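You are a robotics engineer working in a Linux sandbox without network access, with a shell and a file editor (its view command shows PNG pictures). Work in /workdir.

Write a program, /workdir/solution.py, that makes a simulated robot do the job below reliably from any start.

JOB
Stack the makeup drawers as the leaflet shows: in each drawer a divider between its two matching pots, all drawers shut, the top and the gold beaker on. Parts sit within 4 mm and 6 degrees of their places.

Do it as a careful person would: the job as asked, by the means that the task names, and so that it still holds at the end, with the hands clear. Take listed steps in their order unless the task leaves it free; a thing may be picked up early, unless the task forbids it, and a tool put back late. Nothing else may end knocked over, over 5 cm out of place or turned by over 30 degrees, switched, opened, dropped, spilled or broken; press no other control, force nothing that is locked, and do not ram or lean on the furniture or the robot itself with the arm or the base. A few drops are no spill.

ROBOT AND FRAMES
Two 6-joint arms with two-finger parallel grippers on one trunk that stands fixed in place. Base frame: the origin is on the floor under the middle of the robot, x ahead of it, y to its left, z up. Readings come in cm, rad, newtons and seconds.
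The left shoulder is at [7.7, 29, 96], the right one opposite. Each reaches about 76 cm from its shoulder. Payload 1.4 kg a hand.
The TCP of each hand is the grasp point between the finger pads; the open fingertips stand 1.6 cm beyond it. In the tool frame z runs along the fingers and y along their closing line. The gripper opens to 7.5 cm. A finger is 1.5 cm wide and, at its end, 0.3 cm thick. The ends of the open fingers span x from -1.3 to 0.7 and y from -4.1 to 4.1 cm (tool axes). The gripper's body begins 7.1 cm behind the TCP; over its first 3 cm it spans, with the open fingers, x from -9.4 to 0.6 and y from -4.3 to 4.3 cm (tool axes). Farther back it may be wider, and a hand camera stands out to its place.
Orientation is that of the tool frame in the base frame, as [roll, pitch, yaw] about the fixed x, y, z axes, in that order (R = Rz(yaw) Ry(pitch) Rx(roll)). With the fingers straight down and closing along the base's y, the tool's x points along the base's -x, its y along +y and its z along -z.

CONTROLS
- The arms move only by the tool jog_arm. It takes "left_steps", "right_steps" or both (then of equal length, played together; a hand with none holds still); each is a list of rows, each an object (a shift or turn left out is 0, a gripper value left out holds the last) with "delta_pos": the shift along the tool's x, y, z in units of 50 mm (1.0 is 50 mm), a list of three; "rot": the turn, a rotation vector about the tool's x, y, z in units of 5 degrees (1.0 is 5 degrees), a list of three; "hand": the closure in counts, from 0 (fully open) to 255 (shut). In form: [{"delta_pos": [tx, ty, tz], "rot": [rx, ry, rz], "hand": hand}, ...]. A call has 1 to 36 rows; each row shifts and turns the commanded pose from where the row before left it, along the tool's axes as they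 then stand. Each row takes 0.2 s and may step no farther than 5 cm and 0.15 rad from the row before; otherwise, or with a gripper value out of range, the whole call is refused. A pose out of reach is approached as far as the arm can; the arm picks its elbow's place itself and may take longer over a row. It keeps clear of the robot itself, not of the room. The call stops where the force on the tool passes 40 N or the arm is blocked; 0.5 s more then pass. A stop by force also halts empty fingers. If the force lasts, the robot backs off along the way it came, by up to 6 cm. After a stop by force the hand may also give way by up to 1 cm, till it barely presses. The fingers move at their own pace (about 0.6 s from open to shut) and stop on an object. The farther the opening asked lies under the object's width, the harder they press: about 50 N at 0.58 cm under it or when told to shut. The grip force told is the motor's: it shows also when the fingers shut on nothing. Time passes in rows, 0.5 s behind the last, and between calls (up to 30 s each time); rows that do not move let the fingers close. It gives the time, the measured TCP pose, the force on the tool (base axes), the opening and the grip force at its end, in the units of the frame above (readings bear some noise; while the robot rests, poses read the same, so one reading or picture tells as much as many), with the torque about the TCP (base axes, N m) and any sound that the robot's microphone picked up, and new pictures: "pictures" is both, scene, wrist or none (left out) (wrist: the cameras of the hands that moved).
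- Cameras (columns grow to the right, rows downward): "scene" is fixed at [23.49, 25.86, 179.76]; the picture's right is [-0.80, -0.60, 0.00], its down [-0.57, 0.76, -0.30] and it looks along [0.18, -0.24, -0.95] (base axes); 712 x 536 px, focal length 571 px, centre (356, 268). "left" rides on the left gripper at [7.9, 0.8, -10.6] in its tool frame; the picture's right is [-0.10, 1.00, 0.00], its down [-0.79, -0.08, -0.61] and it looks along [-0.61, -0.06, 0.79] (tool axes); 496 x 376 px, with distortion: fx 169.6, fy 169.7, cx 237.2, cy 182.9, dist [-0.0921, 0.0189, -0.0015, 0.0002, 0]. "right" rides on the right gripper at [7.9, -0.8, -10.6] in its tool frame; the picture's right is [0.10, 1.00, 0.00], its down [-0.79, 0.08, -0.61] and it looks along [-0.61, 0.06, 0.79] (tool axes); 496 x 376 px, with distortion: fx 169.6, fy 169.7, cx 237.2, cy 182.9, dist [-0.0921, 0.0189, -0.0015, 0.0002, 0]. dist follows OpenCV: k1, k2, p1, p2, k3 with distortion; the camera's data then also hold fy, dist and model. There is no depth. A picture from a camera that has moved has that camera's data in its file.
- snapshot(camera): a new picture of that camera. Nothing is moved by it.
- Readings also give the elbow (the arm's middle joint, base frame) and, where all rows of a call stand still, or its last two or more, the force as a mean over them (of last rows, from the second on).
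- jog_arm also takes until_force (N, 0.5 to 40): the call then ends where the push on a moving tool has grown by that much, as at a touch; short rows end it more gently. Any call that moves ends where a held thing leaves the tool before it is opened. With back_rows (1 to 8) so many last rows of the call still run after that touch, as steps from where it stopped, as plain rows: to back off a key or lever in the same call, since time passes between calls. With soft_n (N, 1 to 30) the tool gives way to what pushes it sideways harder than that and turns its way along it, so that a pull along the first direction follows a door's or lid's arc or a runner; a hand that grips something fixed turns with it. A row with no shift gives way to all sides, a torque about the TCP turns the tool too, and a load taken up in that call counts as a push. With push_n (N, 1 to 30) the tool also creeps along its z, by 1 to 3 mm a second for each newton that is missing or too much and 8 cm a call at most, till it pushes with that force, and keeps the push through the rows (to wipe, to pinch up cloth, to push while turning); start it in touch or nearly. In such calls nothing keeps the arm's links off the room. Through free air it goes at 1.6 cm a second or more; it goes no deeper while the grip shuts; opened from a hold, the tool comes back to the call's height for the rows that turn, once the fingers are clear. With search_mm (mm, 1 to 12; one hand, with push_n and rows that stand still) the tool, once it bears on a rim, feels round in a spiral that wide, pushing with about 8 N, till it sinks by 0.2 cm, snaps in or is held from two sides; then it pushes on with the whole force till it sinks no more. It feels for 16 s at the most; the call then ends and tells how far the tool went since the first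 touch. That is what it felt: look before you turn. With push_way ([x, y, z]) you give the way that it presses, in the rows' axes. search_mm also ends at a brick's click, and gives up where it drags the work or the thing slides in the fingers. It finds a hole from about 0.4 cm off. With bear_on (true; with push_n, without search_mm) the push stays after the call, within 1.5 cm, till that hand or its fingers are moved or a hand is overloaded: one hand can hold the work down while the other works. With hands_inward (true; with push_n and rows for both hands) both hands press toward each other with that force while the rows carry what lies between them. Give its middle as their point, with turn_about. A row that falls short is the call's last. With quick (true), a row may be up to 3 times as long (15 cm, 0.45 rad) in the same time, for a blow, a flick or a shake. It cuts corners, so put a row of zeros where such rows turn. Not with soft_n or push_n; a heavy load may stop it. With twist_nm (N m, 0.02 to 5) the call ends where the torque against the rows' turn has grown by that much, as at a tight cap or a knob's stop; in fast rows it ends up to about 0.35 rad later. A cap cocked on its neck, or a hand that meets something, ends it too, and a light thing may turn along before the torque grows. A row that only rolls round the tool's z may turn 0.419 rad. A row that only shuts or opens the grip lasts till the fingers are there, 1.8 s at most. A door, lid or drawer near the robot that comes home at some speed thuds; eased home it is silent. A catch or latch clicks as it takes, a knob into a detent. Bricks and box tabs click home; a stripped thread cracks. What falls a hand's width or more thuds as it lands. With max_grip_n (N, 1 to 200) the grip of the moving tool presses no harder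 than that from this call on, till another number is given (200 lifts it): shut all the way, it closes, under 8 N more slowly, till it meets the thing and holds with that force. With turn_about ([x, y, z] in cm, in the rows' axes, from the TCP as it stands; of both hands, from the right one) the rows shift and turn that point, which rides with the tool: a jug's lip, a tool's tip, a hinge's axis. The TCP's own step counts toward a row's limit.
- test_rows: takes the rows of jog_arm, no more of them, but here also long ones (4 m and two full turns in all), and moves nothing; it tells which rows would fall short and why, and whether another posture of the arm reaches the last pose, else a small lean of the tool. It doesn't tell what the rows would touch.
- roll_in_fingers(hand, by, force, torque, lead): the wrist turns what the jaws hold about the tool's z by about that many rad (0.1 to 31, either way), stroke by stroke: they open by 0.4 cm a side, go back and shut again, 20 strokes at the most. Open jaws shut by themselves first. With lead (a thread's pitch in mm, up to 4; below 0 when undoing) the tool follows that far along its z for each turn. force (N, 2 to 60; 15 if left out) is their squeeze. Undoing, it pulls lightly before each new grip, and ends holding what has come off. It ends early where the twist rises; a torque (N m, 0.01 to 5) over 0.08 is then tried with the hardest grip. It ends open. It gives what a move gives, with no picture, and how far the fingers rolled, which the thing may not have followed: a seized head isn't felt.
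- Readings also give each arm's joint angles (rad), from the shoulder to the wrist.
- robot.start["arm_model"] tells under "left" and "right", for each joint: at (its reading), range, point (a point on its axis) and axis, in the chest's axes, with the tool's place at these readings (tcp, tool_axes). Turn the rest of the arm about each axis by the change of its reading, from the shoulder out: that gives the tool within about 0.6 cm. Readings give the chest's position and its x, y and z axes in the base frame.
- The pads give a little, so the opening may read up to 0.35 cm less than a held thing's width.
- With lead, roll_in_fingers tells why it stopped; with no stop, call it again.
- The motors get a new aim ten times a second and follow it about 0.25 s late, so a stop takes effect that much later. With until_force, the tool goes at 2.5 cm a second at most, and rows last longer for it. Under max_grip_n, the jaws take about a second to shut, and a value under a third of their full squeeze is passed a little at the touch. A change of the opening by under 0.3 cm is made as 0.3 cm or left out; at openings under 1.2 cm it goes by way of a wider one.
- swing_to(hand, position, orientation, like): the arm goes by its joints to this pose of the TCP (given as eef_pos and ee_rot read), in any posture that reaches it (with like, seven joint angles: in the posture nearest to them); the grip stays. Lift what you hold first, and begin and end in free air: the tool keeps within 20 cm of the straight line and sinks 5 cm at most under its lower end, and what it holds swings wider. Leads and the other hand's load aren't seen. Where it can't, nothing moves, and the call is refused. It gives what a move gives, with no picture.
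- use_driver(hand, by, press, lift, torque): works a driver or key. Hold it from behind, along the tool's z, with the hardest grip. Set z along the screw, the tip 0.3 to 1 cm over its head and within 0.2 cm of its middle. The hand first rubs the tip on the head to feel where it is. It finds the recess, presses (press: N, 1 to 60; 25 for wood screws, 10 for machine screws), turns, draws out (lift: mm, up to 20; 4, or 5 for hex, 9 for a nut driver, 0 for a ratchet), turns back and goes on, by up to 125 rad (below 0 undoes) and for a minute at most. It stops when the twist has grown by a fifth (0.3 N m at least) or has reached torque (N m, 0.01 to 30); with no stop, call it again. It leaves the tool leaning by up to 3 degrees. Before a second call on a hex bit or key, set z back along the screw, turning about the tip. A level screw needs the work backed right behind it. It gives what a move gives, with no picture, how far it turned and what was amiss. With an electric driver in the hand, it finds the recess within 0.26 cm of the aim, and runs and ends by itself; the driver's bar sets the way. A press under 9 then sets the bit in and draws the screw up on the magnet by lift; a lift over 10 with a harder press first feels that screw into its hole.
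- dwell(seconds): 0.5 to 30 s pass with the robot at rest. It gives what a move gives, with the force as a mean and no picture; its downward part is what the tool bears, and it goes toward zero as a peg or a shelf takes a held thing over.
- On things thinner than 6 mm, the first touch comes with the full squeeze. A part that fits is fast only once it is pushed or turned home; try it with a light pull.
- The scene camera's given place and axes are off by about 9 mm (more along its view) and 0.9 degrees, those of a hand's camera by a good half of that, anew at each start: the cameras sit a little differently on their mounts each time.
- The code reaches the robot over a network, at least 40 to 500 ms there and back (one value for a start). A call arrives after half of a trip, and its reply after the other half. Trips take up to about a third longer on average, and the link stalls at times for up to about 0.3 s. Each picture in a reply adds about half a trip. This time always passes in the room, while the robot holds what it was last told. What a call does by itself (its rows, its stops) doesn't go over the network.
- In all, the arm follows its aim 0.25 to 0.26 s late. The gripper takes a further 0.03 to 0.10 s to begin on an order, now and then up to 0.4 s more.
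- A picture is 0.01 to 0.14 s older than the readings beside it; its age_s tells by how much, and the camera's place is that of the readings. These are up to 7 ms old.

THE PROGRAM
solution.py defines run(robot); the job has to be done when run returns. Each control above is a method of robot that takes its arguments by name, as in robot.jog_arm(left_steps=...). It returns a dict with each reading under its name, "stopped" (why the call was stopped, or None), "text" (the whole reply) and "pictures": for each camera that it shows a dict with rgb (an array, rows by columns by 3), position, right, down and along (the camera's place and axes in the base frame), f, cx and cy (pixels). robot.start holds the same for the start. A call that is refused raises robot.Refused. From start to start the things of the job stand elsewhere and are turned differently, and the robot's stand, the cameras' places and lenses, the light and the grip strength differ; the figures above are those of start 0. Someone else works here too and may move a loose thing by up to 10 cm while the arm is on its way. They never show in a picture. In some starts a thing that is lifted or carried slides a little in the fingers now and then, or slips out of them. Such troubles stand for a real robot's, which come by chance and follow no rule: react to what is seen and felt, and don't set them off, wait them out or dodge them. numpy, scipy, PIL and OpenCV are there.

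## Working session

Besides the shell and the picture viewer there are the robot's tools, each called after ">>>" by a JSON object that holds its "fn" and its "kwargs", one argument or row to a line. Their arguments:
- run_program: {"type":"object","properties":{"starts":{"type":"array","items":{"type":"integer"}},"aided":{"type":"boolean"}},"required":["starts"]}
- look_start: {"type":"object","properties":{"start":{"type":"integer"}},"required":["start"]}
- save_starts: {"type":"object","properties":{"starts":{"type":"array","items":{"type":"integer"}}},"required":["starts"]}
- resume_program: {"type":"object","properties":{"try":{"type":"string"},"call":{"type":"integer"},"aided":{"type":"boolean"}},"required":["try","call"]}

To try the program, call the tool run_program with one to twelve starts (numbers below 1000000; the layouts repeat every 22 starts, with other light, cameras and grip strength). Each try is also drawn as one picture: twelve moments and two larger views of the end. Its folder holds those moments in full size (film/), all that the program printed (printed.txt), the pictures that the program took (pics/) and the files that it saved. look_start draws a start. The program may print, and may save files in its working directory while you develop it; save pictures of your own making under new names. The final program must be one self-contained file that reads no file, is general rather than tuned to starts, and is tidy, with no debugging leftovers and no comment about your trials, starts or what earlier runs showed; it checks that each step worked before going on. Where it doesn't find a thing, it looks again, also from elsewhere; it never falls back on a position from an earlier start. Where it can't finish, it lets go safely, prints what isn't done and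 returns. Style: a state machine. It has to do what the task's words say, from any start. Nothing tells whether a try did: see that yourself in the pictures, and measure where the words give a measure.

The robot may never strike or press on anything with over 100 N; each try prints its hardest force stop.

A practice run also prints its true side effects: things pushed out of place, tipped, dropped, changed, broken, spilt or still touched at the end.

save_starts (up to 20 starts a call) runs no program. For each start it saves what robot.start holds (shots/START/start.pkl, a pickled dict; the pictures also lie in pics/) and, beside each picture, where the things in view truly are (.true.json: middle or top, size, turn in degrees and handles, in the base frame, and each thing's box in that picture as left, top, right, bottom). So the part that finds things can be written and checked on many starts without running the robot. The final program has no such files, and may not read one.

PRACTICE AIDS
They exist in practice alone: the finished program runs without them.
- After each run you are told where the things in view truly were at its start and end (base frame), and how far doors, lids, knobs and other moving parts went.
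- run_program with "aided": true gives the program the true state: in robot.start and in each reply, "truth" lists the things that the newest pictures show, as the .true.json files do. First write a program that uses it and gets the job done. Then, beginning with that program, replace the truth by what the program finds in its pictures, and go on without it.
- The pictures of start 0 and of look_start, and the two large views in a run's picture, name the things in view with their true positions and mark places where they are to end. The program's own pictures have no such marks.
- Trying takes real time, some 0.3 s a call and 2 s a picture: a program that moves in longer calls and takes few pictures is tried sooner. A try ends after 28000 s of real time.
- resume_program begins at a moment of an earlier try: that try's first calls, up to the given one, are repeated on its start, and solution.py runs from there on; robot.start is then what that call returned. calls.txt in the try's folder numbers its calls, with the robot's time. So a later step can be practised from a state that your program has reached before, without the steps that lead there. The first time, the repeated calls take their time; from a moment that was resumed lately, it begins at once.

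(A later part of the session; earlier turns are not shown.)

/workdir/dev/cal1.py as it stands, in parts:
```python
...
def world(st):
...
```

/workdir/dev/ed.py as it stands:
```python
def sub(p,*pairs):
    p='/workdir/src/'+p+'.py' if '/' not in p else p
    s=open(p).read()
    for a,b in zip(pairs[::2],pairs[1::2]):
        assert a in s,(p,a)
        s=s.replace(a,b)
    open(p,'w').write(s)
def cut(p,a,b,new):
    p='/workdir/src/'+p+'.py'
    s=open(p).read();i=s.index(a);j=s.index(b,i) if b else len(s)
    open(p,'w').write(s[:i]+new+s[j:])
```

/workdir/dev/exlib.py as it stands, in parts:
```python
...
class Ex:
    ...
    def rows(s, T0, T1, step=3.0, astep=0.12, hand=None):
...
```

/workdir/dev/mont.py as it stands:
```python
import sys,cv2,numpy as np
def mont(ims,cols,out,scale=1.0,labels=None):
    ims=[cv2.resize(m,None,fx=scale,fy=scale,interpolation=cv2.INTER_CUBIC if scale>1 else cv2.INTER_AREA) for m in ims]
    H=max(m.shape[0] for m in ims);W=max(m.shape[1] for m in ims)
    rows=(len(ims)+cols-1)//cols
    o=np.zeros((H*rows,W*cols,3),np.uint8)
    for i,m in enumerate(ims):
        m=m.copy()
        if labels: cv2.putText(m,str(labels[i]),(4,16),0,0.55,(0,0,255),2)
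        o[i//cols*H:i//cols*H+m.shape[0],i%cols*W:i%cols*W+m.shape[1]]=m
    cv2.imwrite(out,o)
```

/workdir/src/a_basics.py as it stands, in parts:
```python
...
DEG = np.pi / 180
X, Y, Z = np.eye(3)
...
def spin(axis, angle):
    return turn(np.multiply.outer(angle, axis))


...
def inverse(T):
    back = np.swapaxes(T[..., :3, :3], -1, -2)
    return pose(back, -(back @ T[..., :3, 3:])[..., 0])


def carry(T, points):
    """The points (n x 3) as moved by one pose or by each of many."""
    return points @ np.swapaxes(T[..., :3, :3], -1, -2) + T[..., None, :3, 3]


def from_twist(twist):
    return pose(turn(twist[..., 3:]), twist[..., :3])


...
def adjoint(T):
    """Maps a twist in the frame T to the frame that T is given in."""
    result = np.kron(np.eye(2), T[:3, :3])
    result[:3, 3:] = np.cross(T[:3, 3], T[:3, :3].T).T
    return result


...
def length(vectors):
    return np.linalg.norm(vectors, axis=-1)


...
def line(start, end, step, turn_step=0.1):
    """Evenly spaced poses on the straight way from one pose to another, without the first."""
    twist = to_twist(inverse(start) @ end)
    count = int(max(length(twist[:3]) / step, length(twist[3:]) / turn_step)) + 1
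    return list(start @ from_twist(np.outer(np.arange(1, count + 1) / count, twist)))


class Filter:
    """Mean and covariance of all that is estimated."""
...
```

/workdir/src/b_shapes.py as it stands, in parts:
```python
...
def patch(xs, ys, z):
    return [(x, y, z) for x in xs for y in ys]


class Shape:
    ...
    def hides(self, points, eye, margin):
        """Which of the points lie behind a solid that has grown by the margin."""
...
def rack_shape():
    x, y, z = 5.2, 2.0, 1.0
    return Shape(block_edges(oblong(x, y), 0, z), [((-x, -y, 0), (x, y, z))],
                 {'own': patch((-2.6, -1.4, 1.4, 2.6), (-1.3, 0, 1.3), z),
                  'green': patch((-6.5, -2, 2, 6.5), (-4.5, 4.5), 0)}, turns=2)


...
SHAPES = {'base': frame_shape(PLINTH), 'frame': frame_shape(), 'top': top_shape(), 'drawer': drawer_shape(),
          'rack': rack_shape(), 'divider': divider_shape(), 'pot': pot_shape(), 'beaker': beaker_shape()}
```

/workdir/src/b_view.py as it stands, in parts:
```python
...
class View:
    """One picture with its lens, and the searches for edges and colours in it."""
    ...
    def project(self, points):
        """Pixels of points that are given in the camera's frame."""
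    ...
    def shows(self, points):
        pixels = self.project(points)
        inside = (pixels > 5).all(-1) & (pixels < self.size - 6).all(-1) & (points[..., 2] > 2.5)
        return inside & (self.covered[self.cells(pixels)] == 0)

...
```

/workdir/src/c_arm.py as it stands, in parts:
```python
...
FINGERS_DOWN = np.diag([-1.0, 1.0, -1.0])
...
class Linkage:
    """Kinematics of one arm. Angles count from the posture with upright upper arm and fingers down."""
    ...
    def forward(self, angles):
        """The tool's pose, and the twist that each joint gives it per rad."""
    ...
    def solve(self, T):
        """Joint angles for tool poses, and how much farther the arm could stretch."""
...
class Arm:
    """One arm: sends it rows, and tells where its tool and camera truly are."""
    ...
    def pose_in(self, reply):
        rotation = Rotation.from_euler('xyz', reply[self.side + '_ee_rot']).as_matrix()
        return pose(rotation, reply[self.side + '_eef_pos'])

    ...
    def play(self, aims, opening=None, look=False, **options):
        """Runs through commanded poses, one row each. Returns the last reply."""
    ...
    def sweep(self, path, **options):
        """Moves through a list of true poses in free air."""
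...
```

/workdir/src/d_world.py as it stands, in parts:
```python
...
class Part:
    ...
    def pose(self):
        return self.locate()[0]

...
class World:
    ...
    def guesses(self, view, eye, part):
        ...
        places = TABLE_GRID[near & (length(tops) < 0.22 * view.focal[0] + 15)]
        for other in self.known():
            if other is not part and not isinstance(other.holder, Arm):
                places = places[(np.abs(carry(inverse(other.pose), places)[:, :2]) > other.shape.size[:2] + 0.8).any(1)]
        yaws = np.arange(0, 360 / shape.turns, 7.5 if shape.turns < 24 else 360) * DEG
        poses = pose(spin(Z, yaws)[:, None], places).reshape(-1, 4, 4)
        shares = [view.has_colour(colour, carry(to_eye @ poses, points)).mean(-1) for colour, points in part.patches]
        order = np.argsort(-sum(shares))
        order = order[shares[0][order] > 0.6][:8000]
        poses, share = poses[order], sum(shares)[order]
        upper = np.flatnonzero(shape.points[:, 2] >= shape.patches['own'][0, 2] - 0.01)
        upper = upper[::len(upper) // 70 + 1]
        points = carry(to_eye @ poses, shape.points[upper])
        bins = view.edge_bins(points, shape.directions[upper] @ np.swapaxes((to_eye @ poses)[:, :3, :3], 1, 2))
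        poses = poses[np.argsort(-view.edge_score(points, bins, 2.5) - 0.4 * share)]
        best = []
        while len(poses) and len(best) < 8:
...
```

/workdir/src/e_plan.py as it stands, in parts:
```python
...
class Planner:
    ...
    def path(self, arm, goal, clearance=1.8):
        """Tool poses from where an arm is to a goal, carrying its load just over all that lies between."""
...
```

```bash
cd /workdir; cat > dev/hyst.py <<'EOF'
exec(open('/workdir/dev/lib.py').read())
def series(run, side, start):
    TR, calls = pickle.load(open(run + '/trace.pkl', 'rb'))
    st = pickle.load(open(f'shots/{start % 22}/start.pkl', 'rb'))
    L = Linkage(st, side); P = lambda r: pose(Rotation.from_euler('xyz', r[side + '_ee_rot']).as_matrix(), r[side + '_eef_pos'])
    return L, P, calls, st
if __name__ == '__main__':
    L, P, calls, st = series('runs/009_start129', 'left', 129)
    print(calls[0][3].keys()); print(st['left_eef_pos'])
    print(open('runs/009_start129/calls.txt').read()[:600])
    print(calls[1][3])
EOF
python dev/hyst.py
```

```text
dict_keys(['stopped', 't', 'left_eef_pos', 'left_ee_rot', 'left_contact_force', 'left_mean force', 'left_ft_torque', 'left_width', 'left_gripper_force', 'left_joint angles', 'left_elbow', 'right_eef_pos', 'right_ee_rot', 'right_contact_force', 'right_mean force', 'right_ft_torque', 'right_width', 'right_gripper_force', 'right_joint angles', 'right_elbow', "left joints allow a turn about the tool's z of", 'chest position', 'chest axes'])
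[30.23, 14.14, 101.87]
1 7.2 s jog_arm
2 11.5 s jog_arm
3 11.8 s snapshot
4 19.5 s jog_arm
5 24.6 s jog_arm
6 30.8 s jog_arm
7 35.0 s jog_arm
8 40.3 s jog_arm
9 46.4 s jog_arm
10 51.8 s jog_arm
11 57.6 s jog_arm
12 64.0 s jog_arm
13 68.9 s jog_arm
14 74.5 s jog_arm
15 80.6 s jog_arm
16 87.1 s jog_arm
17 92.7 s jog_arm
18 99.5 s jog_arm
19 101.4 s jog_arm
20 104.0 s jog_arm
21 105.3 s jog_arm
22 107.2 s jog_arm
23 113.5 s jog_arm
24 115.0 s jog_arm
25 116.6 s jog_arm
26 118.1 s jog_arm
27 119.5 s jog_arm
28 121.0 s jog_arm
29 122.7 s jog_arm
30 123.9 s jog_arm
31 125.6 s jog_arm
32 127.0 s jog_arm
33 128.5 s jog_arm

{'stopped': None, 't': 11.5, 'left_eef_pos': [20.15, 36.96, 96.44], 'left_ee_rot': [3.14, 0.206, -2.707], 'left_contact_force': [1.1, -0.7, 0.7], 'left_mean force': [1.4, -0.18, 0.48], 'left_ft_torque': [-0.02, -0.01, 0.05], 'left_width': 7.51, 'left_gripper_force': 0.0, 'left_joint angles': [-0.454, -0.473, 0.0, 2.229, 1.18, 1.569, -0.019], 'left_elbow': [-3.01, 25.6, 119.51], 'right_eef_pos': [20.04, -37.17, 96.4], 'right_ee_rot': [-3.138, 0.21, 2.709], 'right_contact_force': [-0.4, -0.3, 1.0], 'right_mean force': [0.41, -0.93, 0.54], 'right_ft_torque': [-0.02, 0.02, 0.05], 'right_width': 7.51, 'right_gripper_force': 0.1, 'right_joint angles': [-0.466, -0.478, 0.0, 2.234, 1.176, 1.567, -0.033], 'right_elbow': [-3.1, -25.41, 119.39], "right joints allow a turn about the tool's z of": [2.269, -2.094], 'chest position': [0.01, 0.01, 96.0], 'chest axes': [[1.0, 0.0, 0.0], [0.0, 1.0, 0.0], [0.0, 0.0, 1.0]]}
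```

```bash
cd /workdir; cat > dev/hyst.py <<'EOF'
exec(open('/workdir/dev/lib.py').read())
import types
def load_state(f):
    mod = sys.modules.setdefault('sol', types.ModuleType('sol'))
    for k, v in list(globals().items()):
        if isinstance(v, type): setattr(mod, k, v)
    return pickle.load(open(f, 'rb'))
if __name__ == '__main__':
    J, _, n0 = load_state('runs/009_start129/state00_16.pkl')
    TR, calls = pickle.load(open('runs/009_start129/trace.pkl', 'rb'))
    arm = J.world.arms[0]; aim = arm.aim; L = arm.linkage; pa = L.solve(aim)[0]; pq = arm.angles
    np.set_printoptions(formatter={'float': lambda x: '%5.2f' % x})
    for n, name, k, r in calls:
        if n <= n0 or 'left_steps' not in k: continue
        for row in k['left_steps']: aim = aim @ from_twist(np.r_[np.array(row['delta_pos']) * 5, np.array(row['rot']) * 5 * DEG])
        a = L.solve(aim)[0]; q = L.solve(arm.pose_in(r))[0]
        if n >= 44 and n < 82: print(n, 'dcmd', (a - pa) / DEG, 'dq', (q - pq) / DEG, 'q-cmd', (q - a) / DEG)
        pa, pq = a, q
EOF
python dev/hyst.py
```

```text
44 dcmd [ 0.05 -1.59 -6.11  7.75 -0.01 -0.06] dq [ 0.01 -1.67 -6.51  7.86 -0.17  0.16] q-cmd [ 0.15  0.27 -0.09 -0.10  0.33 -0.04]
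45 dcmd [38.04 -19.11 35.93 -7.52  9.10 -25.40] dq [37.67 -18.71 35.71 -7.15  8.15 -24.98] q-cmd [-0.23  0.67 -0.31  0.26 -0.62  0.39]
46 dcmd [ 0.65  0.95  3.70 -5.02  0.76  0.42] dq [ 0.55  0.14  3.71 -4.92  0.83  0.12] q-cmd [-0.33 -0.15 -0.30  0.36 -0.55  0.09]
47 dcmd [ 0.05  0.79 -0.17  0.09  0.07  0.37] dq [ 0.07  0.73  0.20 -0.13  0.11  0.30] q-cmd [-0.31 -0.21  0.06  0.14 -0.51  0.02]
48 dcmd [ 0.07  3.68  2.21 -5.81 -0.08  0.16] dq [ 0.26  3.61  1.85 -5.40  0.06  0.02] q-cmd [-0.12 -0.28 -0.30  0.56 -0.38 -0.12]
49 dcmd [-0.16  0.28  0.27 -0.57 -0.14  0.10] dq [-0.16  0.29  0.12 -0.56  0.07  0.18] q-cmd [-0.13 -0.27 -0.45  0.57 -0.17 -0.03]
50 dcmd [-0.12  0.09  0.15 -0.13 -0.21 -0.02] dq [ 0.05  0.10  0.21 -0.20 -0.35 -0.05] q-cmd [ 0.04 -0.26 -0.39  0.50 -0.31 -0.07]
51 dcmd [ 0.00  0.00  0.00  0.00  0.00  0.00] dq [ 0.10  0.14  0.14 -0.26  0.11 -0.11] q-cmd [ 0.14 -0.12 -0.26  0.24 -0.20 -0.18]
52 dcmd [-0.05 -2.63 -1.71  4.33  0.00  0.05] dq [-0.12 -1.86 -0.97  4.19  0.08  0.00] q-cmd [ 0.07  0.65  0.48  0.10 -0.12 -0.22]
53 dcmd [-47.56  2.52 -21.96 13.47  0.43 32.72] dq [-47.34  1.88 -22.74 14.10 -0.11 33.06] q-cmd [ 0.28  0.01 -0.30  0.72 -0.66  0.11]
54 dcmd [-0.36  0.94  4.42 -5.84  0.57 -0.04] dq [-0.50  0.81  4.44 -5.99  0.51 -0.00] q-cmd [ 0.14 -0.12 -0.28  0.58 -0.73  0.15]
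55 dcmd [ 0.05  0.15  0.41 -0.48  0.15 -0.03] dq [ 0.06 -0.02  0.48 -0.45 -0.01 -0.06] q-cmd [ 0.15 -0.28 -0.21  0.61 -0.89  0.12]
56 dcmd [ 0.04  0.13  0.15 -0.22  0.19 -0.00] dq [ 0.02  0.01  0.38 -0.39 -0.00 -0.02] q-cmd [ 0.14 -0.40  0.02  0.45 -1.08  0.10]
57 dcmd [ 0.03  0.09 -0.10  0.03  0.19 -0.01] dq [ 0.03  0.36  0.07 -0.07  0.59  0.12] q-cmd [ 0.14 -0.13  0.20  0.35 -0.68  0.23]
58 dcmd [ 0.05 -0.23  0.00 -0.07 -0.17 -0.06] dq [-0.09 -0.07 -0.35  0.27 -0.03  0.00] q-cmd [-0.00  0.02 -0.16  0.69 -0.54  0.29]
59 dcmd [ 0.03  0.74  2.36 -3.40 -0.17 -0.05] dq [ 0.07  0.23  1.40 -2.38 -0.12 -0.05] q-cmd [ 0.04 -0.49 -1.12  1.71 -0.49  0.29]
60 dcmd [-0.01  0.50  1.04 -1.19 -0.07 -0.02] dq [-0.01 -0.69  1.42 -1.44  0.06  0.03] q-cmd [ 0.03 -1.67 -0.74  1.46 -0.36  0.34]
61 dcmd [-0.02  1.15 -0.26  0.15 -0.01  0.05] dq [-0.19  0.18 -0.14  0.09 -0.03 -0.07] q-cmd [-0.13 -2.64 -0.62  1.40 -0.38  0.23]
62 dcmd [-0.02  0.96  0.03 -0.07  0.06  0.23] dq [ 0.14  0.32 -0.45  0.36 -0.16 -0.00] q-cmd [ 0.03 -3.27 -1.10  1.84 -0.59 -0.01]
63 dcmd [-0.08 -0.82 -1.79  3.29  0.24  0.24] dq [-0.05  0.33 -0.92  0.95 -0.04  0.04] q-cmd [ 0.06 -2.12 -0.22 -0.50 -0.87 -0.20]
64 dcmd [-0.12 -0.75 -0.29  1.26  0.28  0.14] dq [-0.03  0.37 -0.75  0.99  0.15  0.14] q-cmd [ 0.16 -1.00 -0.68 -0.78 -0.99 -0.20]
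65 dcmd [-0.07 -0.94  0.39  0.28  0.14  0.01] dq [-0.00 -0.14  0.12  0.03 -0.02 -0.11] q-cmd [ 0.22 -0.20 -0.95 -1.02 -1.15 -0.31]
66 dcmd [-0.08 -0.88  0.31  0.25  0.18  0.06] dq [-0.25 -0.21  1.04  0.27  0.09  0.18] q-cmd [ 0.04  0.48 -0.23 -1.00 -1.24 -0.20]
67 dcmd [ 0.13 -0.76 -0.52  0.09  0.21 -0.01] dq [ 0.21 -0.41 -0.24  1.04  0.08  0.01] q-cmd [ 0.12  0.84  0.05 -0.05 -1.38 -0.19]
68 dcmd [ 0.16 -0.52 -0.23 -0.74  0.10 -0.07] dq [ 0.08 -0.53 -0.37  0.07  0.73  0.15] q-cmd [ 0.04  0.82 -0.10  0.75 -0.75  0.04]
69 dcmd [ 0.14 -0.13  0.01 -0.80 -0.46 -0.20] dq [ 0.03 -0.30  0.12 -1.15 -0.05  0.02] q-cmd [-0.07  0.65  0.01  0.41 -0.35  0.25]
70 dcmd [ 0.13  1.16  1.86 -2.98 -0.55 -0.24] dq [ 0.15  0.31  1.52 -2.57 -0.48 -0.22] q-cmd [-0.06 -0.20 -0.33  0.81 -0.28  0.27]
71 dcmd [-0.07  0.87  0.41 -0.47 -0.04 -0.01] dq [-0.01 -0.04  0.23 -0.26 -0.09  0.03] q-cmd [ 0.00 -1.11 -0.51  1.03 -0.33  0.31]
72 dcmd [-0.09  0.92  0.26 -0.30  0.01 -0.00] dq [-0.14  0.18 -0.20  0.19 -0.00 -0.40] q-cmd [-0.05 -1.85 -0.97  1.53 -0.34 -0.09]
73 dcmd [-0.08  0.79  0.47 -0.50  0.03  0.35] dq [ 0.10 -0.01  0.16 -0.30 -0.15  0.44] q-cmd [ 0.13 -2.65 -1.29  1.73 -0.52  0.00]
74 dcmd [-0.13 -0.59 -2.08  3.63  0.19 -0.05] dq [-0.00  0.56 -1.37  1.59 -0.05 -0.02] q-cmd [ 0.25 -1.49 -0.58 -0.30 -0.76  0.04]
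75 dcmd [-0.15 -0.76 -0.15  1.04  0.22 -0.01] dq [-0.22  0.13  0.20  0.72 -0.09 -0.08] q-cmd [ 0.18 -0.61 -0.23 -0.62 -1.07 -0.03]
76 dcmd [-0.07 -0.76 -0.30  0.31  0.29  0.08] dq [-0.05  0.08 -0.28  0.59  0.22 -0.13] q-cmd [ 0.20  0.23 -0.22 -0.34 -1.14 -0.24]
77 dcmd [ 0.05 -0.80 -0.14 -0.07  0.16  0.11] dq [ 0.02 -0.11 -0.33  0.47  0.14  0.31] q-cmd [ 0.17  0.91 -0.42  0.19 -1.16 -0.04]
78 dcmd [ 0.10 -0.71  0.09 -0.39  0.09 -0.09] dq [ 0.00 -0.78  0.28 -0.15  0.46  0.09] q-cmd [ 0.08  0.84 -0.23  0.43 -0.78  0.14]
79 dcmd [ 0.08 -0.14 -0.14 -0.26 -0.22 -0.09] dq [ 0.05 -0.15 -0.06 -0.16 -0.03  0.01] q-cmd [ 0.05  0.83 -0.14  0.53 -0.59  0.23]
80 dcmd [ 0.08 -0.09 -0.02 -0.23 -0.26 -0.09] dq [ 0.03 -0.12 -0.04 -0.09 -0.05 -0.21] q-cmd [-0.00  0.80 -0.16  0.66 -0.38  0.11]
81 dcmd [ 0.07  1.08  1.91 -3.22 -0.30  0.02] dq [ 0.01  0.26  1.45 -3.06 -0.05  0.12] q-cmd [-0.07 -0.02 -0.61  0.82 -0.13  0.21]
```

```bash
cd /workdir; cat > dev/e5.py <<'EOF'

import pickle
def run(robot):
    est = Filter(); rng = np.random.default_rng(1); out = []
    for side, sg in (('left', 1), ('right', -1)):
        arm = Arm(robot, side, est); L = arm.linkage
        for k, (x, y, z, yaw, tilt) in enumerate(((40, 8, 92, -20, 14), (33, 25, 95, 20, 5), (48, 12, 90, -50, 28))):
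            goal = pose(spin(Z, sg * yaw * DEG) @ spin(Y, -tilt * DEG) @ FINGERS_DOWN, (x, sg * y, z))
            arm.sweep([goal]); home = L.solve(arm.aim)[0]; a = home.copy()
            for i in range(70):
                mode = i % 7
                if mode == 6: d = np.zeros(6)
                else: d = rng.normal(size=6) * rng.choice([0.2, 0.5, 1.2], 6) * DEG * (rng.random(6) > 0.15) - 0.15 * (a - home)
                n = int(rng.choice([1, 2, 4])); z0 = int(rng.choice([0, 1, 3]))
                aims = [L.forward(a + d * s)[0] for s in np.arange(1, n + 1) / n]; a = a + d
                r = arm.play(aims + aims[-1:] * z0)
                out.append(dict(side=side, k=k, cmd=a.copy(), q=arm.angles.copy(), n=n, z=z0, t=r['t'], ja=r[side + '_joint angles'], F=r[side + '_contact_force'], T=arm.reading, aim=arm.aim))
        arm.sweep([pose(spin(Z, sg * 25 * DEG) @ spin(Y, -12 * DEG) @ FINGERS_DOWN, (20, sg * 37, 96))])
    pickle.dump(out, open('h.pkl', 'wb'))
EOF
cat src/a_basics.py src/b_shapes.py src/b_view.py src/c_arm.py dev/e5.py > solution.py
```

```text
(no output)
```

>>> {"fn": "run_program", "kwargs": {
  "starts": [110,129]
}}

```text
start 110: the program ran to its end; ended at 686 s after 428 calls; force stops 0; side effects: none; picture: runs/010_start110/film.png
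truly, at the start (base frame, cm): drawer tower base middle [54.3, 0.4, 78.1], turned 161.0 degrees; makeup drawer middle [50.3, 34.3, 76.6], turned -91.0 degrees; drawer divider middle [53.8, -18.3, 76.7], turned -91.0 degrees; face balm pot middle [37.8, -17.0, 76.1], turned -91.0 degrees; face balm pot middle [45.8, -22.5, 76.1], turned -1.0 degrees; stacking frame middle [63.4, 16.6, 77.5], turned -91.0 degrees; makeup drawer middle [50.9, 16.8, 76.6], turned -91.0 degrees; drawer divider middle [53.7, -22.3, 76.7], turned -91.0 degrees; eye shadow pot middle [37.6, -31.0, 76.1], turned -91.0 degrees; eye shadow pot middle [44.8, -17.1, 76.1], turned -91.0 degrees; stacking frame middle [30.4, 17.6, 77.2], turned -66.0 degrees; makeup drawer middle [38.5, 34.5, 76.6], turned -91.0 degrees; drawer divider middle [53.7, -26.3, 76.7], turned -91.0 degrees; lip balm pot middle [37.7, -24.0, 76.1], turned -91.0 degrees; lip balm pot middle [44.6, -31.1, 76.1], turned -91.0 degrees; tower top middle [63.6, 34.1, 76.7], turned -91.0 degrees
truly, at the end (base frame, cm): drawer tower base middle [54.3, 0.4, 78.1], turned 161.0 degrees; makeup drawer middle [50.3, 34.3, 76.6], turned -91.0 degrees; drawer divider middle [53.8, -18.3, 76.7], turned -91.0 degrees; face balm pot middle [37.8, -17.0, 76.1], turned -91.0 degrees; face balm pot middle [45.8, -22.5, 76.1], turned -1.0 degrees; stacking frame middle [63.4, 16.6, 77.5], turned -91.0 degrees; makeup drawer middle [50.9, 16.8, 76.6], turned -91.0 degrees; drawer divider middle [53.7, -22.3, 76.7], turned -91.0 degrees; eye shadow pot middle [37.6, -31.0, 76.1], turned -91.0 degrees; eye shadow pot middle [44.8, -17.1, 76.1], turned -91.0 degrees; stacking frame middle [30.4, 17.6, 77.2], turned -66.0 degrees; makeup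 drawer middle [38.5, 34.5, 76.6], turned -91.0 degrees; drawer divider middle [53.7, -26.3, 76.7], turned -91.0 degrees; lip balm pot middle [37.7, -24.0, 76.1], turned -91.0 degrees; lip balm pot middle [44.6, -31.1, 76.1], turned -91.0 degrees; tower top middle [63.6, 34.1, 76.7], turned -91.0 degrees

start 129: the program ran to its end; ended at 580 s after 428 calls; force stops 0; side effects: none; picture: runs/010_start129/film.png
truly, at the start (base frame, cm): drawer tower base middle [52.1, 1.2, 78.1], turned -6.0 degrees; makeup drawer middle [52.0, 33.9, 76.6], turned -91.0 degrees; drawer divider middle [55.7, -18.6, 76.7], turned -91.0 degrees; face balm pot middle [39.7, -17.4, 76.1], turned -91.0 degrees; face balm pot middle [48.2, -24.1, 76.1], turned -149.0 degrees; stacking frame middle [65.1, 16.3, 77.5], turned -91.0 degrees; makeup drawer middle [52.6, 16.4, 76.6], turned -91.0 degrees; drawer divider middle [55.6, -22.6, 76.7], turned -91.0 degrees; eye shadow pot middle [39.5, -31.4, 76.1], turned -91.0 degrees; eye shadow pot middle [46.7, -17.5, 76.1], turned -91.0 degrees; stacking frame middle [38.7, 18.1, 77.5], turned 9.0 degrees; makeup drawer middle [40.2, 34.1, 76.6], turned -91.0 degrees; drawer divider middle [55.6, -26.6, 76.7], turned -91.0 degrees; lip balm pot middle [39.6, -24.4, 76.1], turned -91.0 degrees; lip balm pot middle [47.4, -30.9, 76.1], turned 167.0 degrees; tower top middle [65.3, 33.8, 76.7], turned -91.0 degrees
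truly, at the end (base frame, cm): drawer tower base middle [52.1, 1.2, 78.1], turned -6.0 degrees; makeup drawer middle [52.0, 33.9, 76.6], turned -91.0 degrees; drawer divider middle [55.7, -18.6, 76.7], turned -91.0 degrees; face balm pot middle [39.7, -17.4, 76.1], turned -91.0 degrees; face balm pot middle [48.2, -24.1, 76.1], turned -149.0 degrees; stacking frame middle [65.1, 16.3, 77.5], turned -91.0 degrees; makeup drawer middle [52.6, 16.4, 76.6], turned -91.0 degrees; drawer divider middle [55.6, -22.6, 76.7], turned -91.0 degrees; eye shadow pot middle [39.5, -31.4, 76.1], turned -91.0 degrees; eye shadow pot middle [46.7, -17.5, 76.1], turned -91.0 degrees; stacking frame middle [38.7, 18.1, 77.5], turned 9.0 degrees; makeup drawer middle [40.2, 34.1, 76.6], turned -91.0 degrees; drawer divider middle [55.6, -26.6, 76.7], turned -91.0 degrees; lip balm pot middle [39.6, -24.4, 76.1], turned -91.0 degrees; lip balm pot middle [47.4, -30.9, 76.1], turned 167.0 degrees; tower top middle [65.3, 33.8, 76.7], turned -91.0 degrees
```

```bash
cd /workdir; cat > dev/hy2.py <<'EOF'
import pickle,numpy as np,matplotlib; matplotlib.use('Agg'); import matplotlib.pyplot as plt
D=np.pi/180
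fig,ax=plt.subplots(4,6,figsize=(18,11))
for r,(s,side) in enumerate([(110,'left'),(110,'right'),(129,'left'),(129,'right')]):
    o=[x for x in pickle.load(open(f'runs/010_start{s}/h.pkl','rb')) if x['side']==side]
    for k in range(3):
        p=[x for x in o if x['k']==k];c=np.array([x['cmd'] for x in p])/D;q=np.array([x['q'] for x in p])/D
        for j in range(6):
            ax[r,j].plot((c[1:,j]-q[:-1,j]),np.diff(q[:,j]),'.',ms=4);ax[r,j].set_xlim(-2.5,2.5);ax[r,j].set_ylim(-2,2);ax[r,j].grid(True)
plt.tight_layout();plt.savefig('tmp/h.png',dpi=75)
EOF
python dev/hy2.py
```

```text
Traceback (most recent call last):
  File "/workdir/dev/hy2.py", line 1, in <module>
    import pickle,numpy as np,matplotlib; matplotlib.use('Agg'); import matplotlib.pyplot as plt
    ^^^^^^^^^^^^^^^^^^^^^^^^^^^^^^^^^^^^
ModuleNotFoundError: No module named 'matplotlib'
```

View /workdir/tmp/h.png

```text
The path /workdir/tmp/h.png does not exist. Please provide a valid path.
```

```bash
cd /workdir; cat > dev/plot.py <<'EOF'
import numpy as np, cv2
COL=[(200,60,0),(0,0,220),(0,150,0),(160,0,160),(0,140,200),(0,0,0)]
def panel(sets,xl,yl,w=240,h=200,grid=(.5,.5),lines=False,title=''):
    im=np.full((h,w,3),255,np.uint8);f=lambda x,y:(int((x-xl[0])/(xl[1]-xl[0])*w),int((yl[1]-y)/(yl[1]-yl[0])*h))
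    for g in np.arange(np.ceil(xl[0]/grid[0]),xl[1]/grid[0])*grid[0]: cv2.line(im,f(g,yl[0]),f(g,yl[1]),(225,)*3 if abs(g)>1e-9 else (140,)*3)
    for g in np.arange(np.ceil(yl[0]/grid[1]),yl[1]/grid[1])*grid[1]: cv2.line(im,f(xl[0],g),f(xl[1],g),(225,)*3 if abs(g)>1e-9 else (140,)*3)
    for (x,y),c in zip(sets,COL*5):
        P=[f(a,b) for a,b in zip(x,y)]
        for p in P: cv2.circle(im,p,1,c,-1)
        if lines: cv2.polylines(im,[np.array(P)],False,c,1)
    cv2.putText(im,title,(3,12),0,.4,(0,0,0));cv2.rectangle(im,(0,0),(w-1,h-1),(0,0,0));return im
def save(rows,f): cv2.imwrite(f,np.vstack([np.hstack(r) for r in rows]))
EOF
cat > dev/hy2.py <<'EOF'
import pickle,sys;sys.path.insert(0,'dev');from plot import *
D=np.pi/180;rows=[]
for r,(s,side) in enumerate([(110,'left'),(110,'right'),(129,'left'),(129,'right')]):
    o=[x for x in pickle.load(open(f'runs/010_start{s}/h.pkl','rb')) if x['side']==side];row=[]
    for j in range(6):
        S=[]
        for k in range(3):
            p=[x for x in o if x['k']==k];c=np.array([x['cmd'] for x in p])/D;q=np.array([x['q'] for x in p])/D
            S.append((c[1:,j]-q[:-1,j],np.diff(q[:,j])))
        row.append(panel(S,(-2.5,2.5),(-2,2),title=f'{s} {side} J{j+1}'))
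    rows.append(row)
save(rows,'tmp/h.png')
EOF
python dev/hy2.py
```

```text
(no output)
```

View /workdir/tmp/h.png

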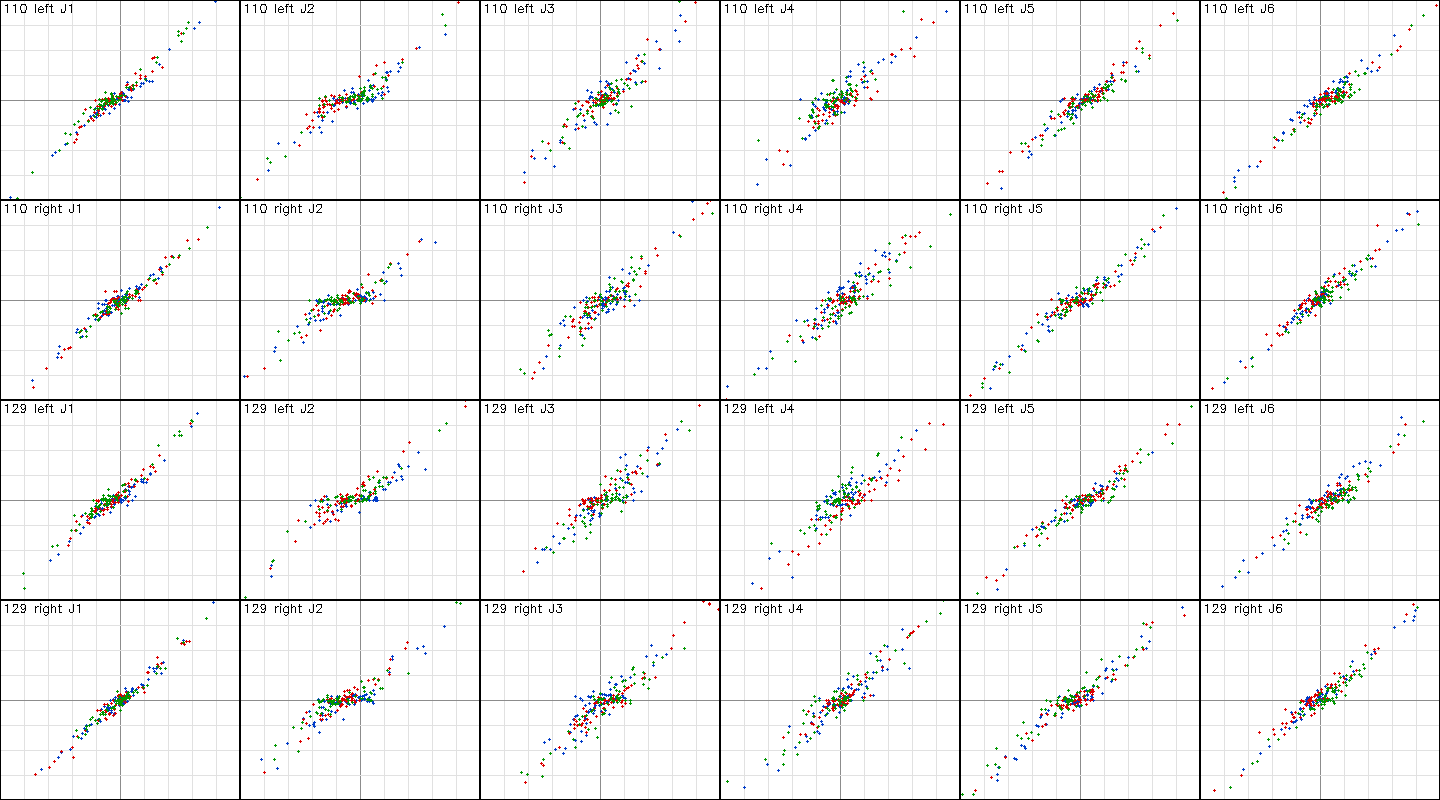

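```bash
cd /workdir; cat > dev/hy3.py <<'EOF'
import pickle,sys,numpy as np
from scipy.optimize import least_squares
np.set_printoptions(precision=2,suppress=True,linewidth=200,formatter={'float': lambda x: '%5.2f' % x})
D=np.pi/180
for r,(s,side) in enumerate([(110,'left'),(110,'right'),(129,'left'),(129,'right')]):
    o=[x for x in pickle.load(open(f'runs/010_start{s}/h.pkl','rb')) if x['side']==side]
    R=[];Z=[];meta=[]
    for k in range(3):
        p=[x for x in o if x['k']==k];c=np.array([x['cmd'] for x in p])/D;q=np.array([x['q'] for x in p])/D
        ja=np.array([x['ja'] for x in p])[:,[0,1,3,4,5,6]]/D
        if k==0: print(s,side,'q vs ja sd',np.minimum(np.std(q-ja,0),np.std(q+ja,0)))
        res=[];par=[]
        for j in range(6):
            f=lambda v:np.clip(q[:-1,j],c[1:,j]+v[0]-abs(v[1]),c[1:,j]+v[0]+abs(v[1]))-q[1:,j]
            v=least_squares(f,[0,.2]).x;res.append(f(v));par.append(v)
        res=np.array(res).T;par=np.array(par);print('  c',par[:,0],'h',abs(par[:,1]),'rms',res.std(0));R.append(res)
        Z.append(np.diff(q,axis=0)[5::7]);meta+= [(x['n'],x['z']) for x in p[1:]]
    R=np.vstack(R);meta=np.array(meta);print('  zero move dq rms',np.sqrt((np.vstack(Z)**2).mean(0)))
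    if r==0 or r==3:
        print(np.corrcoef(R.T))
        for z in (0,1,3): print('   z',z,R[meta[:,1]==z].std(0))
EOF
python dev/hy3.py
```

```text
110 left q vs ja sd [ 0.05  0.06  0.09  0.07  0.05  0.06]
  c [ 0.06  0.13 -0.09  0.05 -0.13 -0.03] h [ 0.15  0.33  0.13  0.13  0.13  0.17] rms [ 0.09  0.14  0.22  0.22  0.13  0.12]
  c [ 0.13  0.28 -0.03 -0.13 -0.05 -0.23] h [ 0.11  0.32  0.15  0.19  0.20  0.19] rms [ 0.09  0.14  0.13  0.15  0.10  0.11]
  c [ 0.17  0.26 -0.09  0.12 -0.20 -0.23] h [ 0.14  0.38  0.13  0.13  0.19  0.17] rms [ 0.08  0.11  0.19  0.20  0.15  0.12]
  zero move dq rms [ 0.04  0.04  0.07  0.06  0.06  0.03]
[[ 1.00  0.04 -0.09  0.06 -0.40 -0.26]
 [ 0.04  1.00 -0.49  0.27  0.05 -0.08]
 [-0.09 -0.49  1.00 -0.65  0.02  0.02]
 [ 0.06  0.27 -0.65  1.00 -0.04  0.00]
 [-0.40  0.05  0.02 -0.04  1.00  0.25]
 [-0.26 -0.08  0.02  0.00  0.25  1.00]]
   z 0 [ 0.09  0.14  0.18  0.19  0.14  0.10]
   z 1 [ 0.09  0.12  0.17  0.18  0.12  0.12]
   z 3 [ 0.09  0.13  0.20  0.20  0.12  0.12]
110 right q vs ja sd [ 0.03  0.05  0.07  0.07  0.05  0.06]
  c [-0.02  0.24 -0.15  0.05  0.04  0.01] h [ 0.18  0.43  0.20  0.12  0.23  0.18] rms [ 0.10  0.15  0.21  0.21  0.12  0.12]
  c [-0.09  0.26 -0.17 -0.10  0.08  0.11] h [ 0.21  0.31  0.17  0.15  0.27  0.11] rms [ 0.10  0.13  0.14  0.15  0.10  0.13]
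  c [-0.10  0.34 -0.11 -0.17  0.02 -0.03] h [ 0.18  0.38  0.14  0.16  0.20  0.14] rms [ 0.08  0.12  0.21  0.22  0.15  0.13]
  zero move dq rms [ 0.04  0.03  0.05  0.06  0.05  0.04]
129 left q vs ja sd [ 0.04  0.05  0.07  0.06  0.05  0.05]
  c [ 0.08  0.15 -0.08 -0.04 -0.08 -0.07] h [ 0.15  0.45  0.15  0.17  0.23  0.16] rms [ 0.09  0.14  0.21  0.17  0.11  0.14]
  c [ 0.16  0.26  0.05 -0.32 -0.07 -0.15] h [ 0.13  0.24  0.23  0.16  0.26  0.18] rms [ 0.10  0.16  0.15  0.15  0.12  0.13]
  c [ 0.23  0.28 -0.17  0.03 -0.16 -0.29] h [ 0.14  0.38  0.10  0.11  0.29  0.18] rms [ 0.09  0.10  0.19  0.21  0.13  0.13]
  zero move dq rms [ 0.03  0.02  0.03  0.03  0.03  0.03]
129 right q vs ja sd [ 0.04  0.05  0.07  0.07  0.05  0.05]
  c [-0.00  0.19 -0.08 -0.05  0.09  0.02] h [ 0.09  0.37  0.12  0.14  0.20  0.15] rms [ 0.09  0.15  0.22  0.20  0.12  0.11]
  c [-0.05  0.32 -0.24 -0.00  0.09  0.11] h [ 0.10  0.23  0.18  0.15  0.23  0.16] rms [ 0.10  0.12  0.12  0.11  0.11  0.13]
  c [-0.05  0.28 -0.24  0.04  0.23 -0.04] h [ 0.13  0.41  0.15  0.17  0.24  0.15] rms [ 0.08  0.13  0.20  0.21  0.15  0.11]
  zero move dq rms [ 0.05  0.04  0.06  0.06  0.05  0.03]
[[ 1.00 -0.02  0.08 -0.08 -0.35 -0.37]
 [-0.02  1.00 -0.56  0.44  0.14  0.05]
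 [ 0.08 -0.56  1.00 -0.71 -0.01 -0.01]
 [-0.08  0.44 -0.71  1.00  0.03  0.13]
 [-0.35  0.14 -0.01  0.03  1.00  0.19]
 [-0.37  0.05 -0.01  0.13  0.19  1.00]]
   z 0 [ 0.09  0.14  0.17  0.15  0.13  0.12]
   z 1 [ 0.09  0.13  0.20  0.20  0.13  0.10]
   z 3 [ 0.09  0.13  0.19  0.18  0.12  0.12]
```

```bash
cd /workdir; cat > dev/hy4.py <<'EOF'
exec(open('/workdir/dev/lib.py').read())
from scipy.optimize import least_squares
np.set_printoptions(formatter={'float': lambda x: '%5.2f' % x})
D=DEG
for r,(s,side) in enumerate([(110,'left'),(129,'right')]):
    L=Linkage(pickle.load(open(f'shots/{s%22}/start.pkl','rb')),side)
    o=[x for x in pickle.load(open(f'runs/010_start{s}/h.pkl','rb')) if x['side']==side]
    for k in range(3):
        p=[x for x in o if x['k']==k];c=np.array([x['cmd'] for x in p])/D;q=np.array([x['q'] for x in p])/D
        res=[]
        for j in range(6):
            f=lambda v:np.clip(q[:-1,j],c[1:,j]+v[0]-abs(v[1]),c[1:,j]+v[0]+abs(v[1]))-q[1:,j]
            res.append(f(least_squares(f,[0,.2]).x))
        res=np.array(res).T;T,J=L.forward(q.mean(0)*D);J=adjoint(inverse(pose(place=T[:3,3])))@J
        C=res*D@J.T*np.r_[10,10,10,[1/D]*3];N=((q-c)[1:]-(q-c)[:-1])*D@J.T*np.r_[10,10,10,[1/D]*3]
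        print(s,side,k,'model',C.std(0),'naive',N.std(0),'lag1',np.array([np.corrcoef(C[1:,i],C[:-1,i])[0,1] for i in range(6)]))
        mag=length(np.diff(c,axis=0)*D@J[:3].T);b=np.argsort(mag)
        print('     by size',[(round(mag[i].mean(),2),C[i,:3].std(0).round(2).tolist()) for i in np.array_split(b,4)])
EOF
python dev/hy4.py
```

```text
110 left 0 model [ 0.72  0.64  0.94  0.15  0.16  0.13] naive [ 1.24  1.22  2.36  0.31  0.39  0.31] lag1 [ 0.39 -0.16  0.12  0.01 -0.06  0.02]
     by size [(np.float64(0.14), [0.52, 0.46, 0.53]), (np.float64(0.52), [0.76, 0.56, 1.04]), (np.float64(0.77), [0.71, 0.75, 1.14]), (np.float64(1.43), [0.81, 0.68, 0.84])]
110 left 1 model [ 0.67  0.47  0.58  0.10  0.19  0.12] naive [ 1.48  0.97  1.60  0.20  0.51  0.24] lag1 [ 0.14  0.40 -0.01 -0.05 -0.05 -0.06]
     by size [(np.float64(0.11), [0.48, 0.42, 0.43]), (np.float64(0.39), [0.67, 0.35, 0.5]), (np.float64(0.59), [0.54, 0.3, 0.68]), (np.float64(1.15), [0.84, 0.67, 0.6])]
110 left 2 model [ 0.67  0.57  0.86  0.13  0.15  0.13] naive [ 1.23  1.27  2.73  0.23  0.39  0.25] lag1 [ 0.07  0.31 -0.15  0.04  0.03 -0.08]
     by size [(np.float64(0.11), [0.34, 0.57, 0.63]), (np.float64(0.51), [0.84, 0.52, 0.95]), (np.float64(0.9), [0.56, 0.52, 0.74]), (np.float64(1.48), [0.77, 0.62, 1.05])]
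129 right 0 model [ 0.70  0.67  0.88  0.13  0.18  0.13] naive [ 1.02  1.16  2.00  0.27  0.34  0.22] lag1 [ 0.11  0.20 -0.07  0.18 -0.01 -0.03]
     by size [(np.float64(0.1), [0.58, 0.71, 0.85]), (np.float64(0.42), [0.66, 0.67, 0.93]), (np.float64(0.72), [0.73, 0.66, 0.87]), (np.float64(1.32), [0.74, 0.6, 0.8])]
129 right 1 model [ 0.59  0.51  0.56  0.10  0.15  0.11] naive [ 1.13  0.79  1.24  0.21  0.38  0.26] lag1 [ 0.04  0.18 -0.16  0.09 -0.19 -0.32]
     by size [(np.float64(0.09), [0.35, 0.46, 0.3]), (np.float64(0.35), [0.72, 0.49, 0.57]), (np.float64(0.61), [0.37, 0.56, 0.71]), (np.float64(1.17), [0.78, 0.53, 0.5])]
129 right 2 model [ 0.62  0.59  0.91  0.15  0.17  0.12] naive [ 1.14  1.07  2.49  0.29  0.38  0.22] lag1 [ 0.21  0.09  0.17  0.05 -0.03 -0.00]
     by size [(np.float64(0.1), [0.65, 0.5, 0.6]), (np.float64(0.51), [0.55, 0.75, 0.83]), (np.float64(0.93), [0.57, 0.49, 0.88]), (np.float64(1.55), [0.66, 0.58, 1.14])]
```

```bash
cd /workdir; cat > dev/show.py <<'EOF'
# show.py run n [n...] [crop x0,y0,x1,y1] [z3] [raw] : overlay of the tracked parts
exec(open('/workdir/dev/lib.py').read())
def frame(run, TR, n, z=2, crop=None, raw=False):
    t = [t for t in TR if t['n'] == n][-1]; bgr = cv2.imread(f'{run}/v{n:04d}.jpg'); view = View(dict(t['pic'], rgb=bgr[..., ::-1]))
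    im = cv2.resize(bgr, None, fx=z, fy=z, interpolation=cv2.INTER_CUBIC); eye = t['eye']
    for kind, col, T, held in ([] if raw else t['parts']):
        S = SHAPES[kind]; P = carry(inverse(eye) @ T, S.points); s = view.shows(P) & ~S.hides(S.points, (inverse(T) @ eye)[:3, 3], -0.02)
        for k2, _, T2, _ in t['parts']:
            if T2 is not T: s &= ~SHAPES[k2].hides(carry(inverse(T2) @ T, S.points), (inverse(T2) @ eye)[:3, 3], 0.03)
        for u in view.project(P[s]): cv2.circle(im, tuple(np.round((u + .5) * z - .5).astype(int).tolist()), 1, (0, 0, 255) if held else (0, 255, 0), -1)
    if crop: im = im[int(crop[1] * z):int(crop[3] * z), int(crop[0] * z):int(crop[2] * z)]
    cv2.putText(im, str(n), (4, 16), 0, .55, (255, 255, 0), 2); return im
if __name__ == '__main__':
    a = sys.argv[1:]; run = glob.glob(f'/workdir/runs/{a[0]}')[0]; TR = pickle.load(open(run + '/trace.pkl', 'rb'))[0]
    z = ([float(x[1:]) for x in a if x[0] == 'z'] + [1])[0]; crop = ([list(map(int, x.split(','))) for x in a if ',' in x] + [None])[0]
    ims = [frame(run, TR, int(n), z, crop, 'raw' in a) for n in a[1:] if n.isdigit()]
    cols = max(1, min(len(ims), 1500 // max(i.shape[1] for i in ims))); H = max(i.shape[0] for i in ims); W = max(i.shape[1] for i in ims)
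    out = np.zeros((H * -(-len(ims) // cols), W * cols, 3), np.uint8)
    for i, im in enumerate(ims): out[i // cols * H:i // cols * H + im.shape[0], i % cols * W:i % cols * W + im.shape[1]] = im
    cv2.imwrite('/workdir/tmp/s.png', out)
EOF
python dev/show.py 009_start110 8 14 z1.5; cp tmp/s.png tmp/s1.png; python dev/show.py 009_start129 8 14 z1.5; python -c "
import cv2,numpy as np;cv2.imwrite('/workdir/tmp/s.png',np.vstack([cv2.imread('/workdir/tmp/s1.png')[:400],cv2.imread('/workdir/tmp/s.png')[:400]]))"
```

```text
(no output)
```

View /workdir/tmp/s.png

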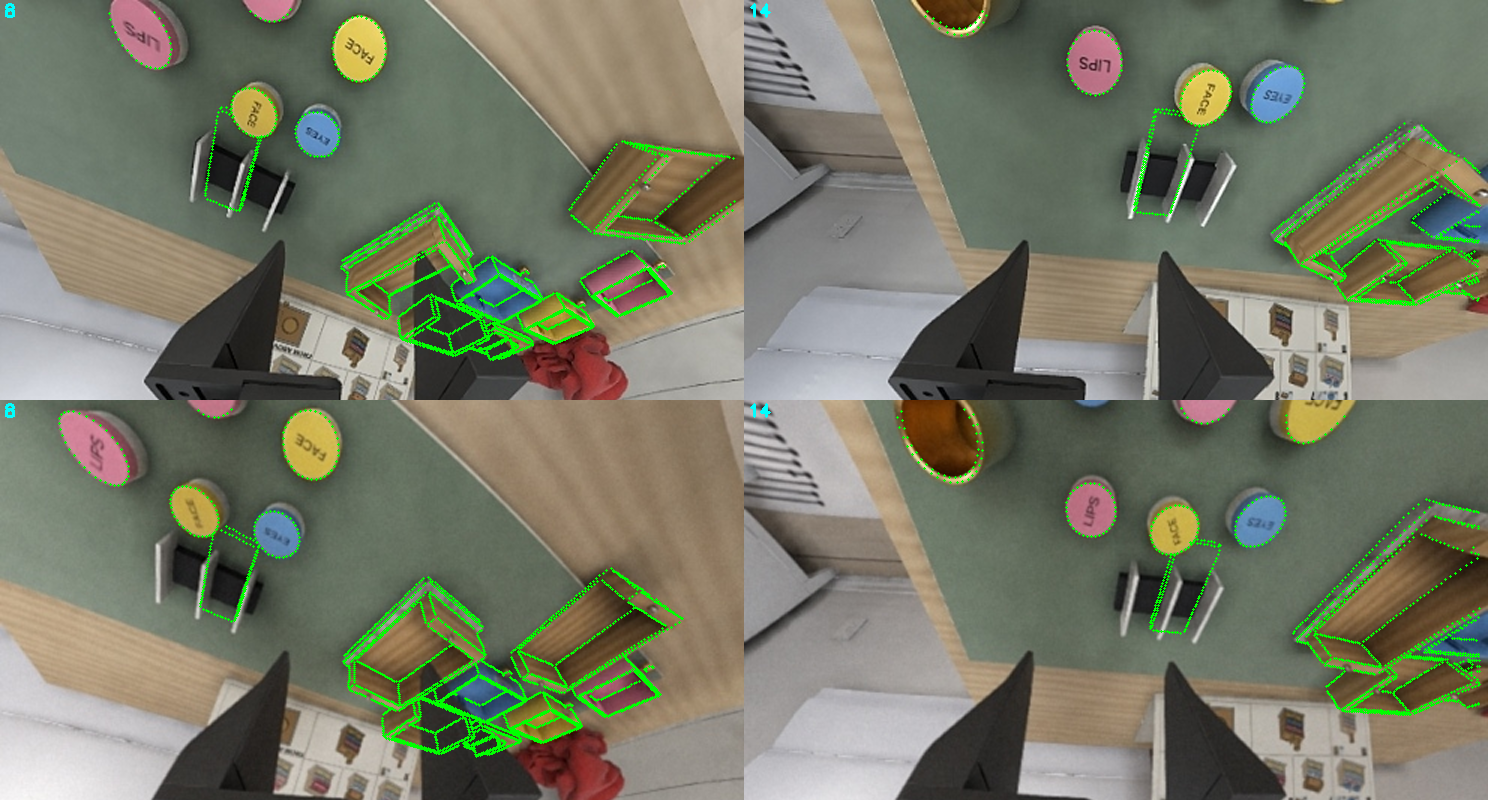

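```bash
cd /workdir; cat dev/t5.py; python - <<'EOF'
exec(open('/workdir/dev/ed.py').read())
sub('b_shapes',"""{'own': patch((-2.6, -1.4, 1.4, 2.6), (-1.3, 0, 1.3), z),
                  'green': patch((-6.5, -2, 2, 6.5), (-4.5, 4.5), 0)}""","""{'own': patch((-4.8, -2.7, -2, -1.3, 1.3, 2, 2.7, 4.8), (-1.3, 0, 1.3), z),
                  'green': patch((-2.5, -1.5, 1.5, 2.5), (-3.2, 3.2), 0) + patch((-6.5, 6.5), (-1, 1), 0)}""")
sub('d_world',"order[shares[0][order] > 0.6]","order[shares[0][order] > 0.5]")
EOF
cat > dev/t7.py <<'EOF'
exec(open('/workdir/dev/lib.py').read())
import types
for s in range(110,121):
    log=pickle.load(open(f'runs/008_start{s}/log.pkl','rb'))
    if s==110: print([(t,list(r.get('pictures',{}))) for t,r in log])
    break
EOF
python dev/t7.py
```

```text
from lib import *
ims=[]
for st in map(int,sys.argv[1:]):
    L=pickle.load(open(f'../runs/008_start{st}/log.pkl','rb'));r=dict(L)['scene'];tp=truth_parts(r['truth'])
    class R: start=L[0][1]
    w=World(R);A={a.side:a for a in w.arms};v=View(r['pictures']['scene']);w.find_mat(v);t0=time.time()
    for p in w.parts: w.search(v,w.scene_camera,p)
    print(st,'missing',[str(p) for p in w.parts if not p.found])
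    for h,r in L[1:3]:
        a=A[h];a.take_in(r);v,P,D=w.find_fingers(a,r);print('  mount',w.estimate.mean[a.mount_slot][:3],np.sqrt(np.diag(w.estimate.cov)[a.mount_slot][:3]))
        im=cv2.resize(v.image.clip(0,255).astype(np.uint8)[...,::-1],None,fx=3,fy=3,interpolation=cv2.INTER_CUBIC)
        for u in v.project(carry(inverse(a.camera()[0])@a.tool,P)): cv2.circle(im,tuple(np.round((u+.5)*3-.5).astype(int).tolist()),1,(0,255,0),-1)
        ims.append(im[420:900,240:1200])
    for h,r in L[4:]:
        a=A[h];a.take_in(r);v=w.hand_view(a,r);t0=time.time();c0=a.camera()[0];m=w.observe(v,a.camera);d=to_twist(inverse(c0)@a.camera()[0])
        print('  ',h[0],f'{time.time()-t0:.1f}s {length(d[:3]):.2f} {length(d[3:])/DEG:.1f}',' '.join(f'{p.kind[:2]}{x*100:.0f}' for p,x in m.items() if x is not None))
    e=versus(w,tp);print('  ',' '.join(f'{p.kind[:2]}{length(x[:2])*10:.0f}/{x[2]*10:.0f}/{x[3]:.0f}' for p,x in e.items()))
mont(ims[:4],2,'../tmp/a.png')
[('start', ['scene', 'right', 'left']), ('left', ['left']), ('right', ['right']), ('scene', ['scene']), ('left', ['left']), ('left', ['left']), ('left', ['left']), ('left', ['left']), ('left', ['left']), ('right', ['right']), ('right', ['right']), ('right', ['right']), ('right', ['right'])]
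```

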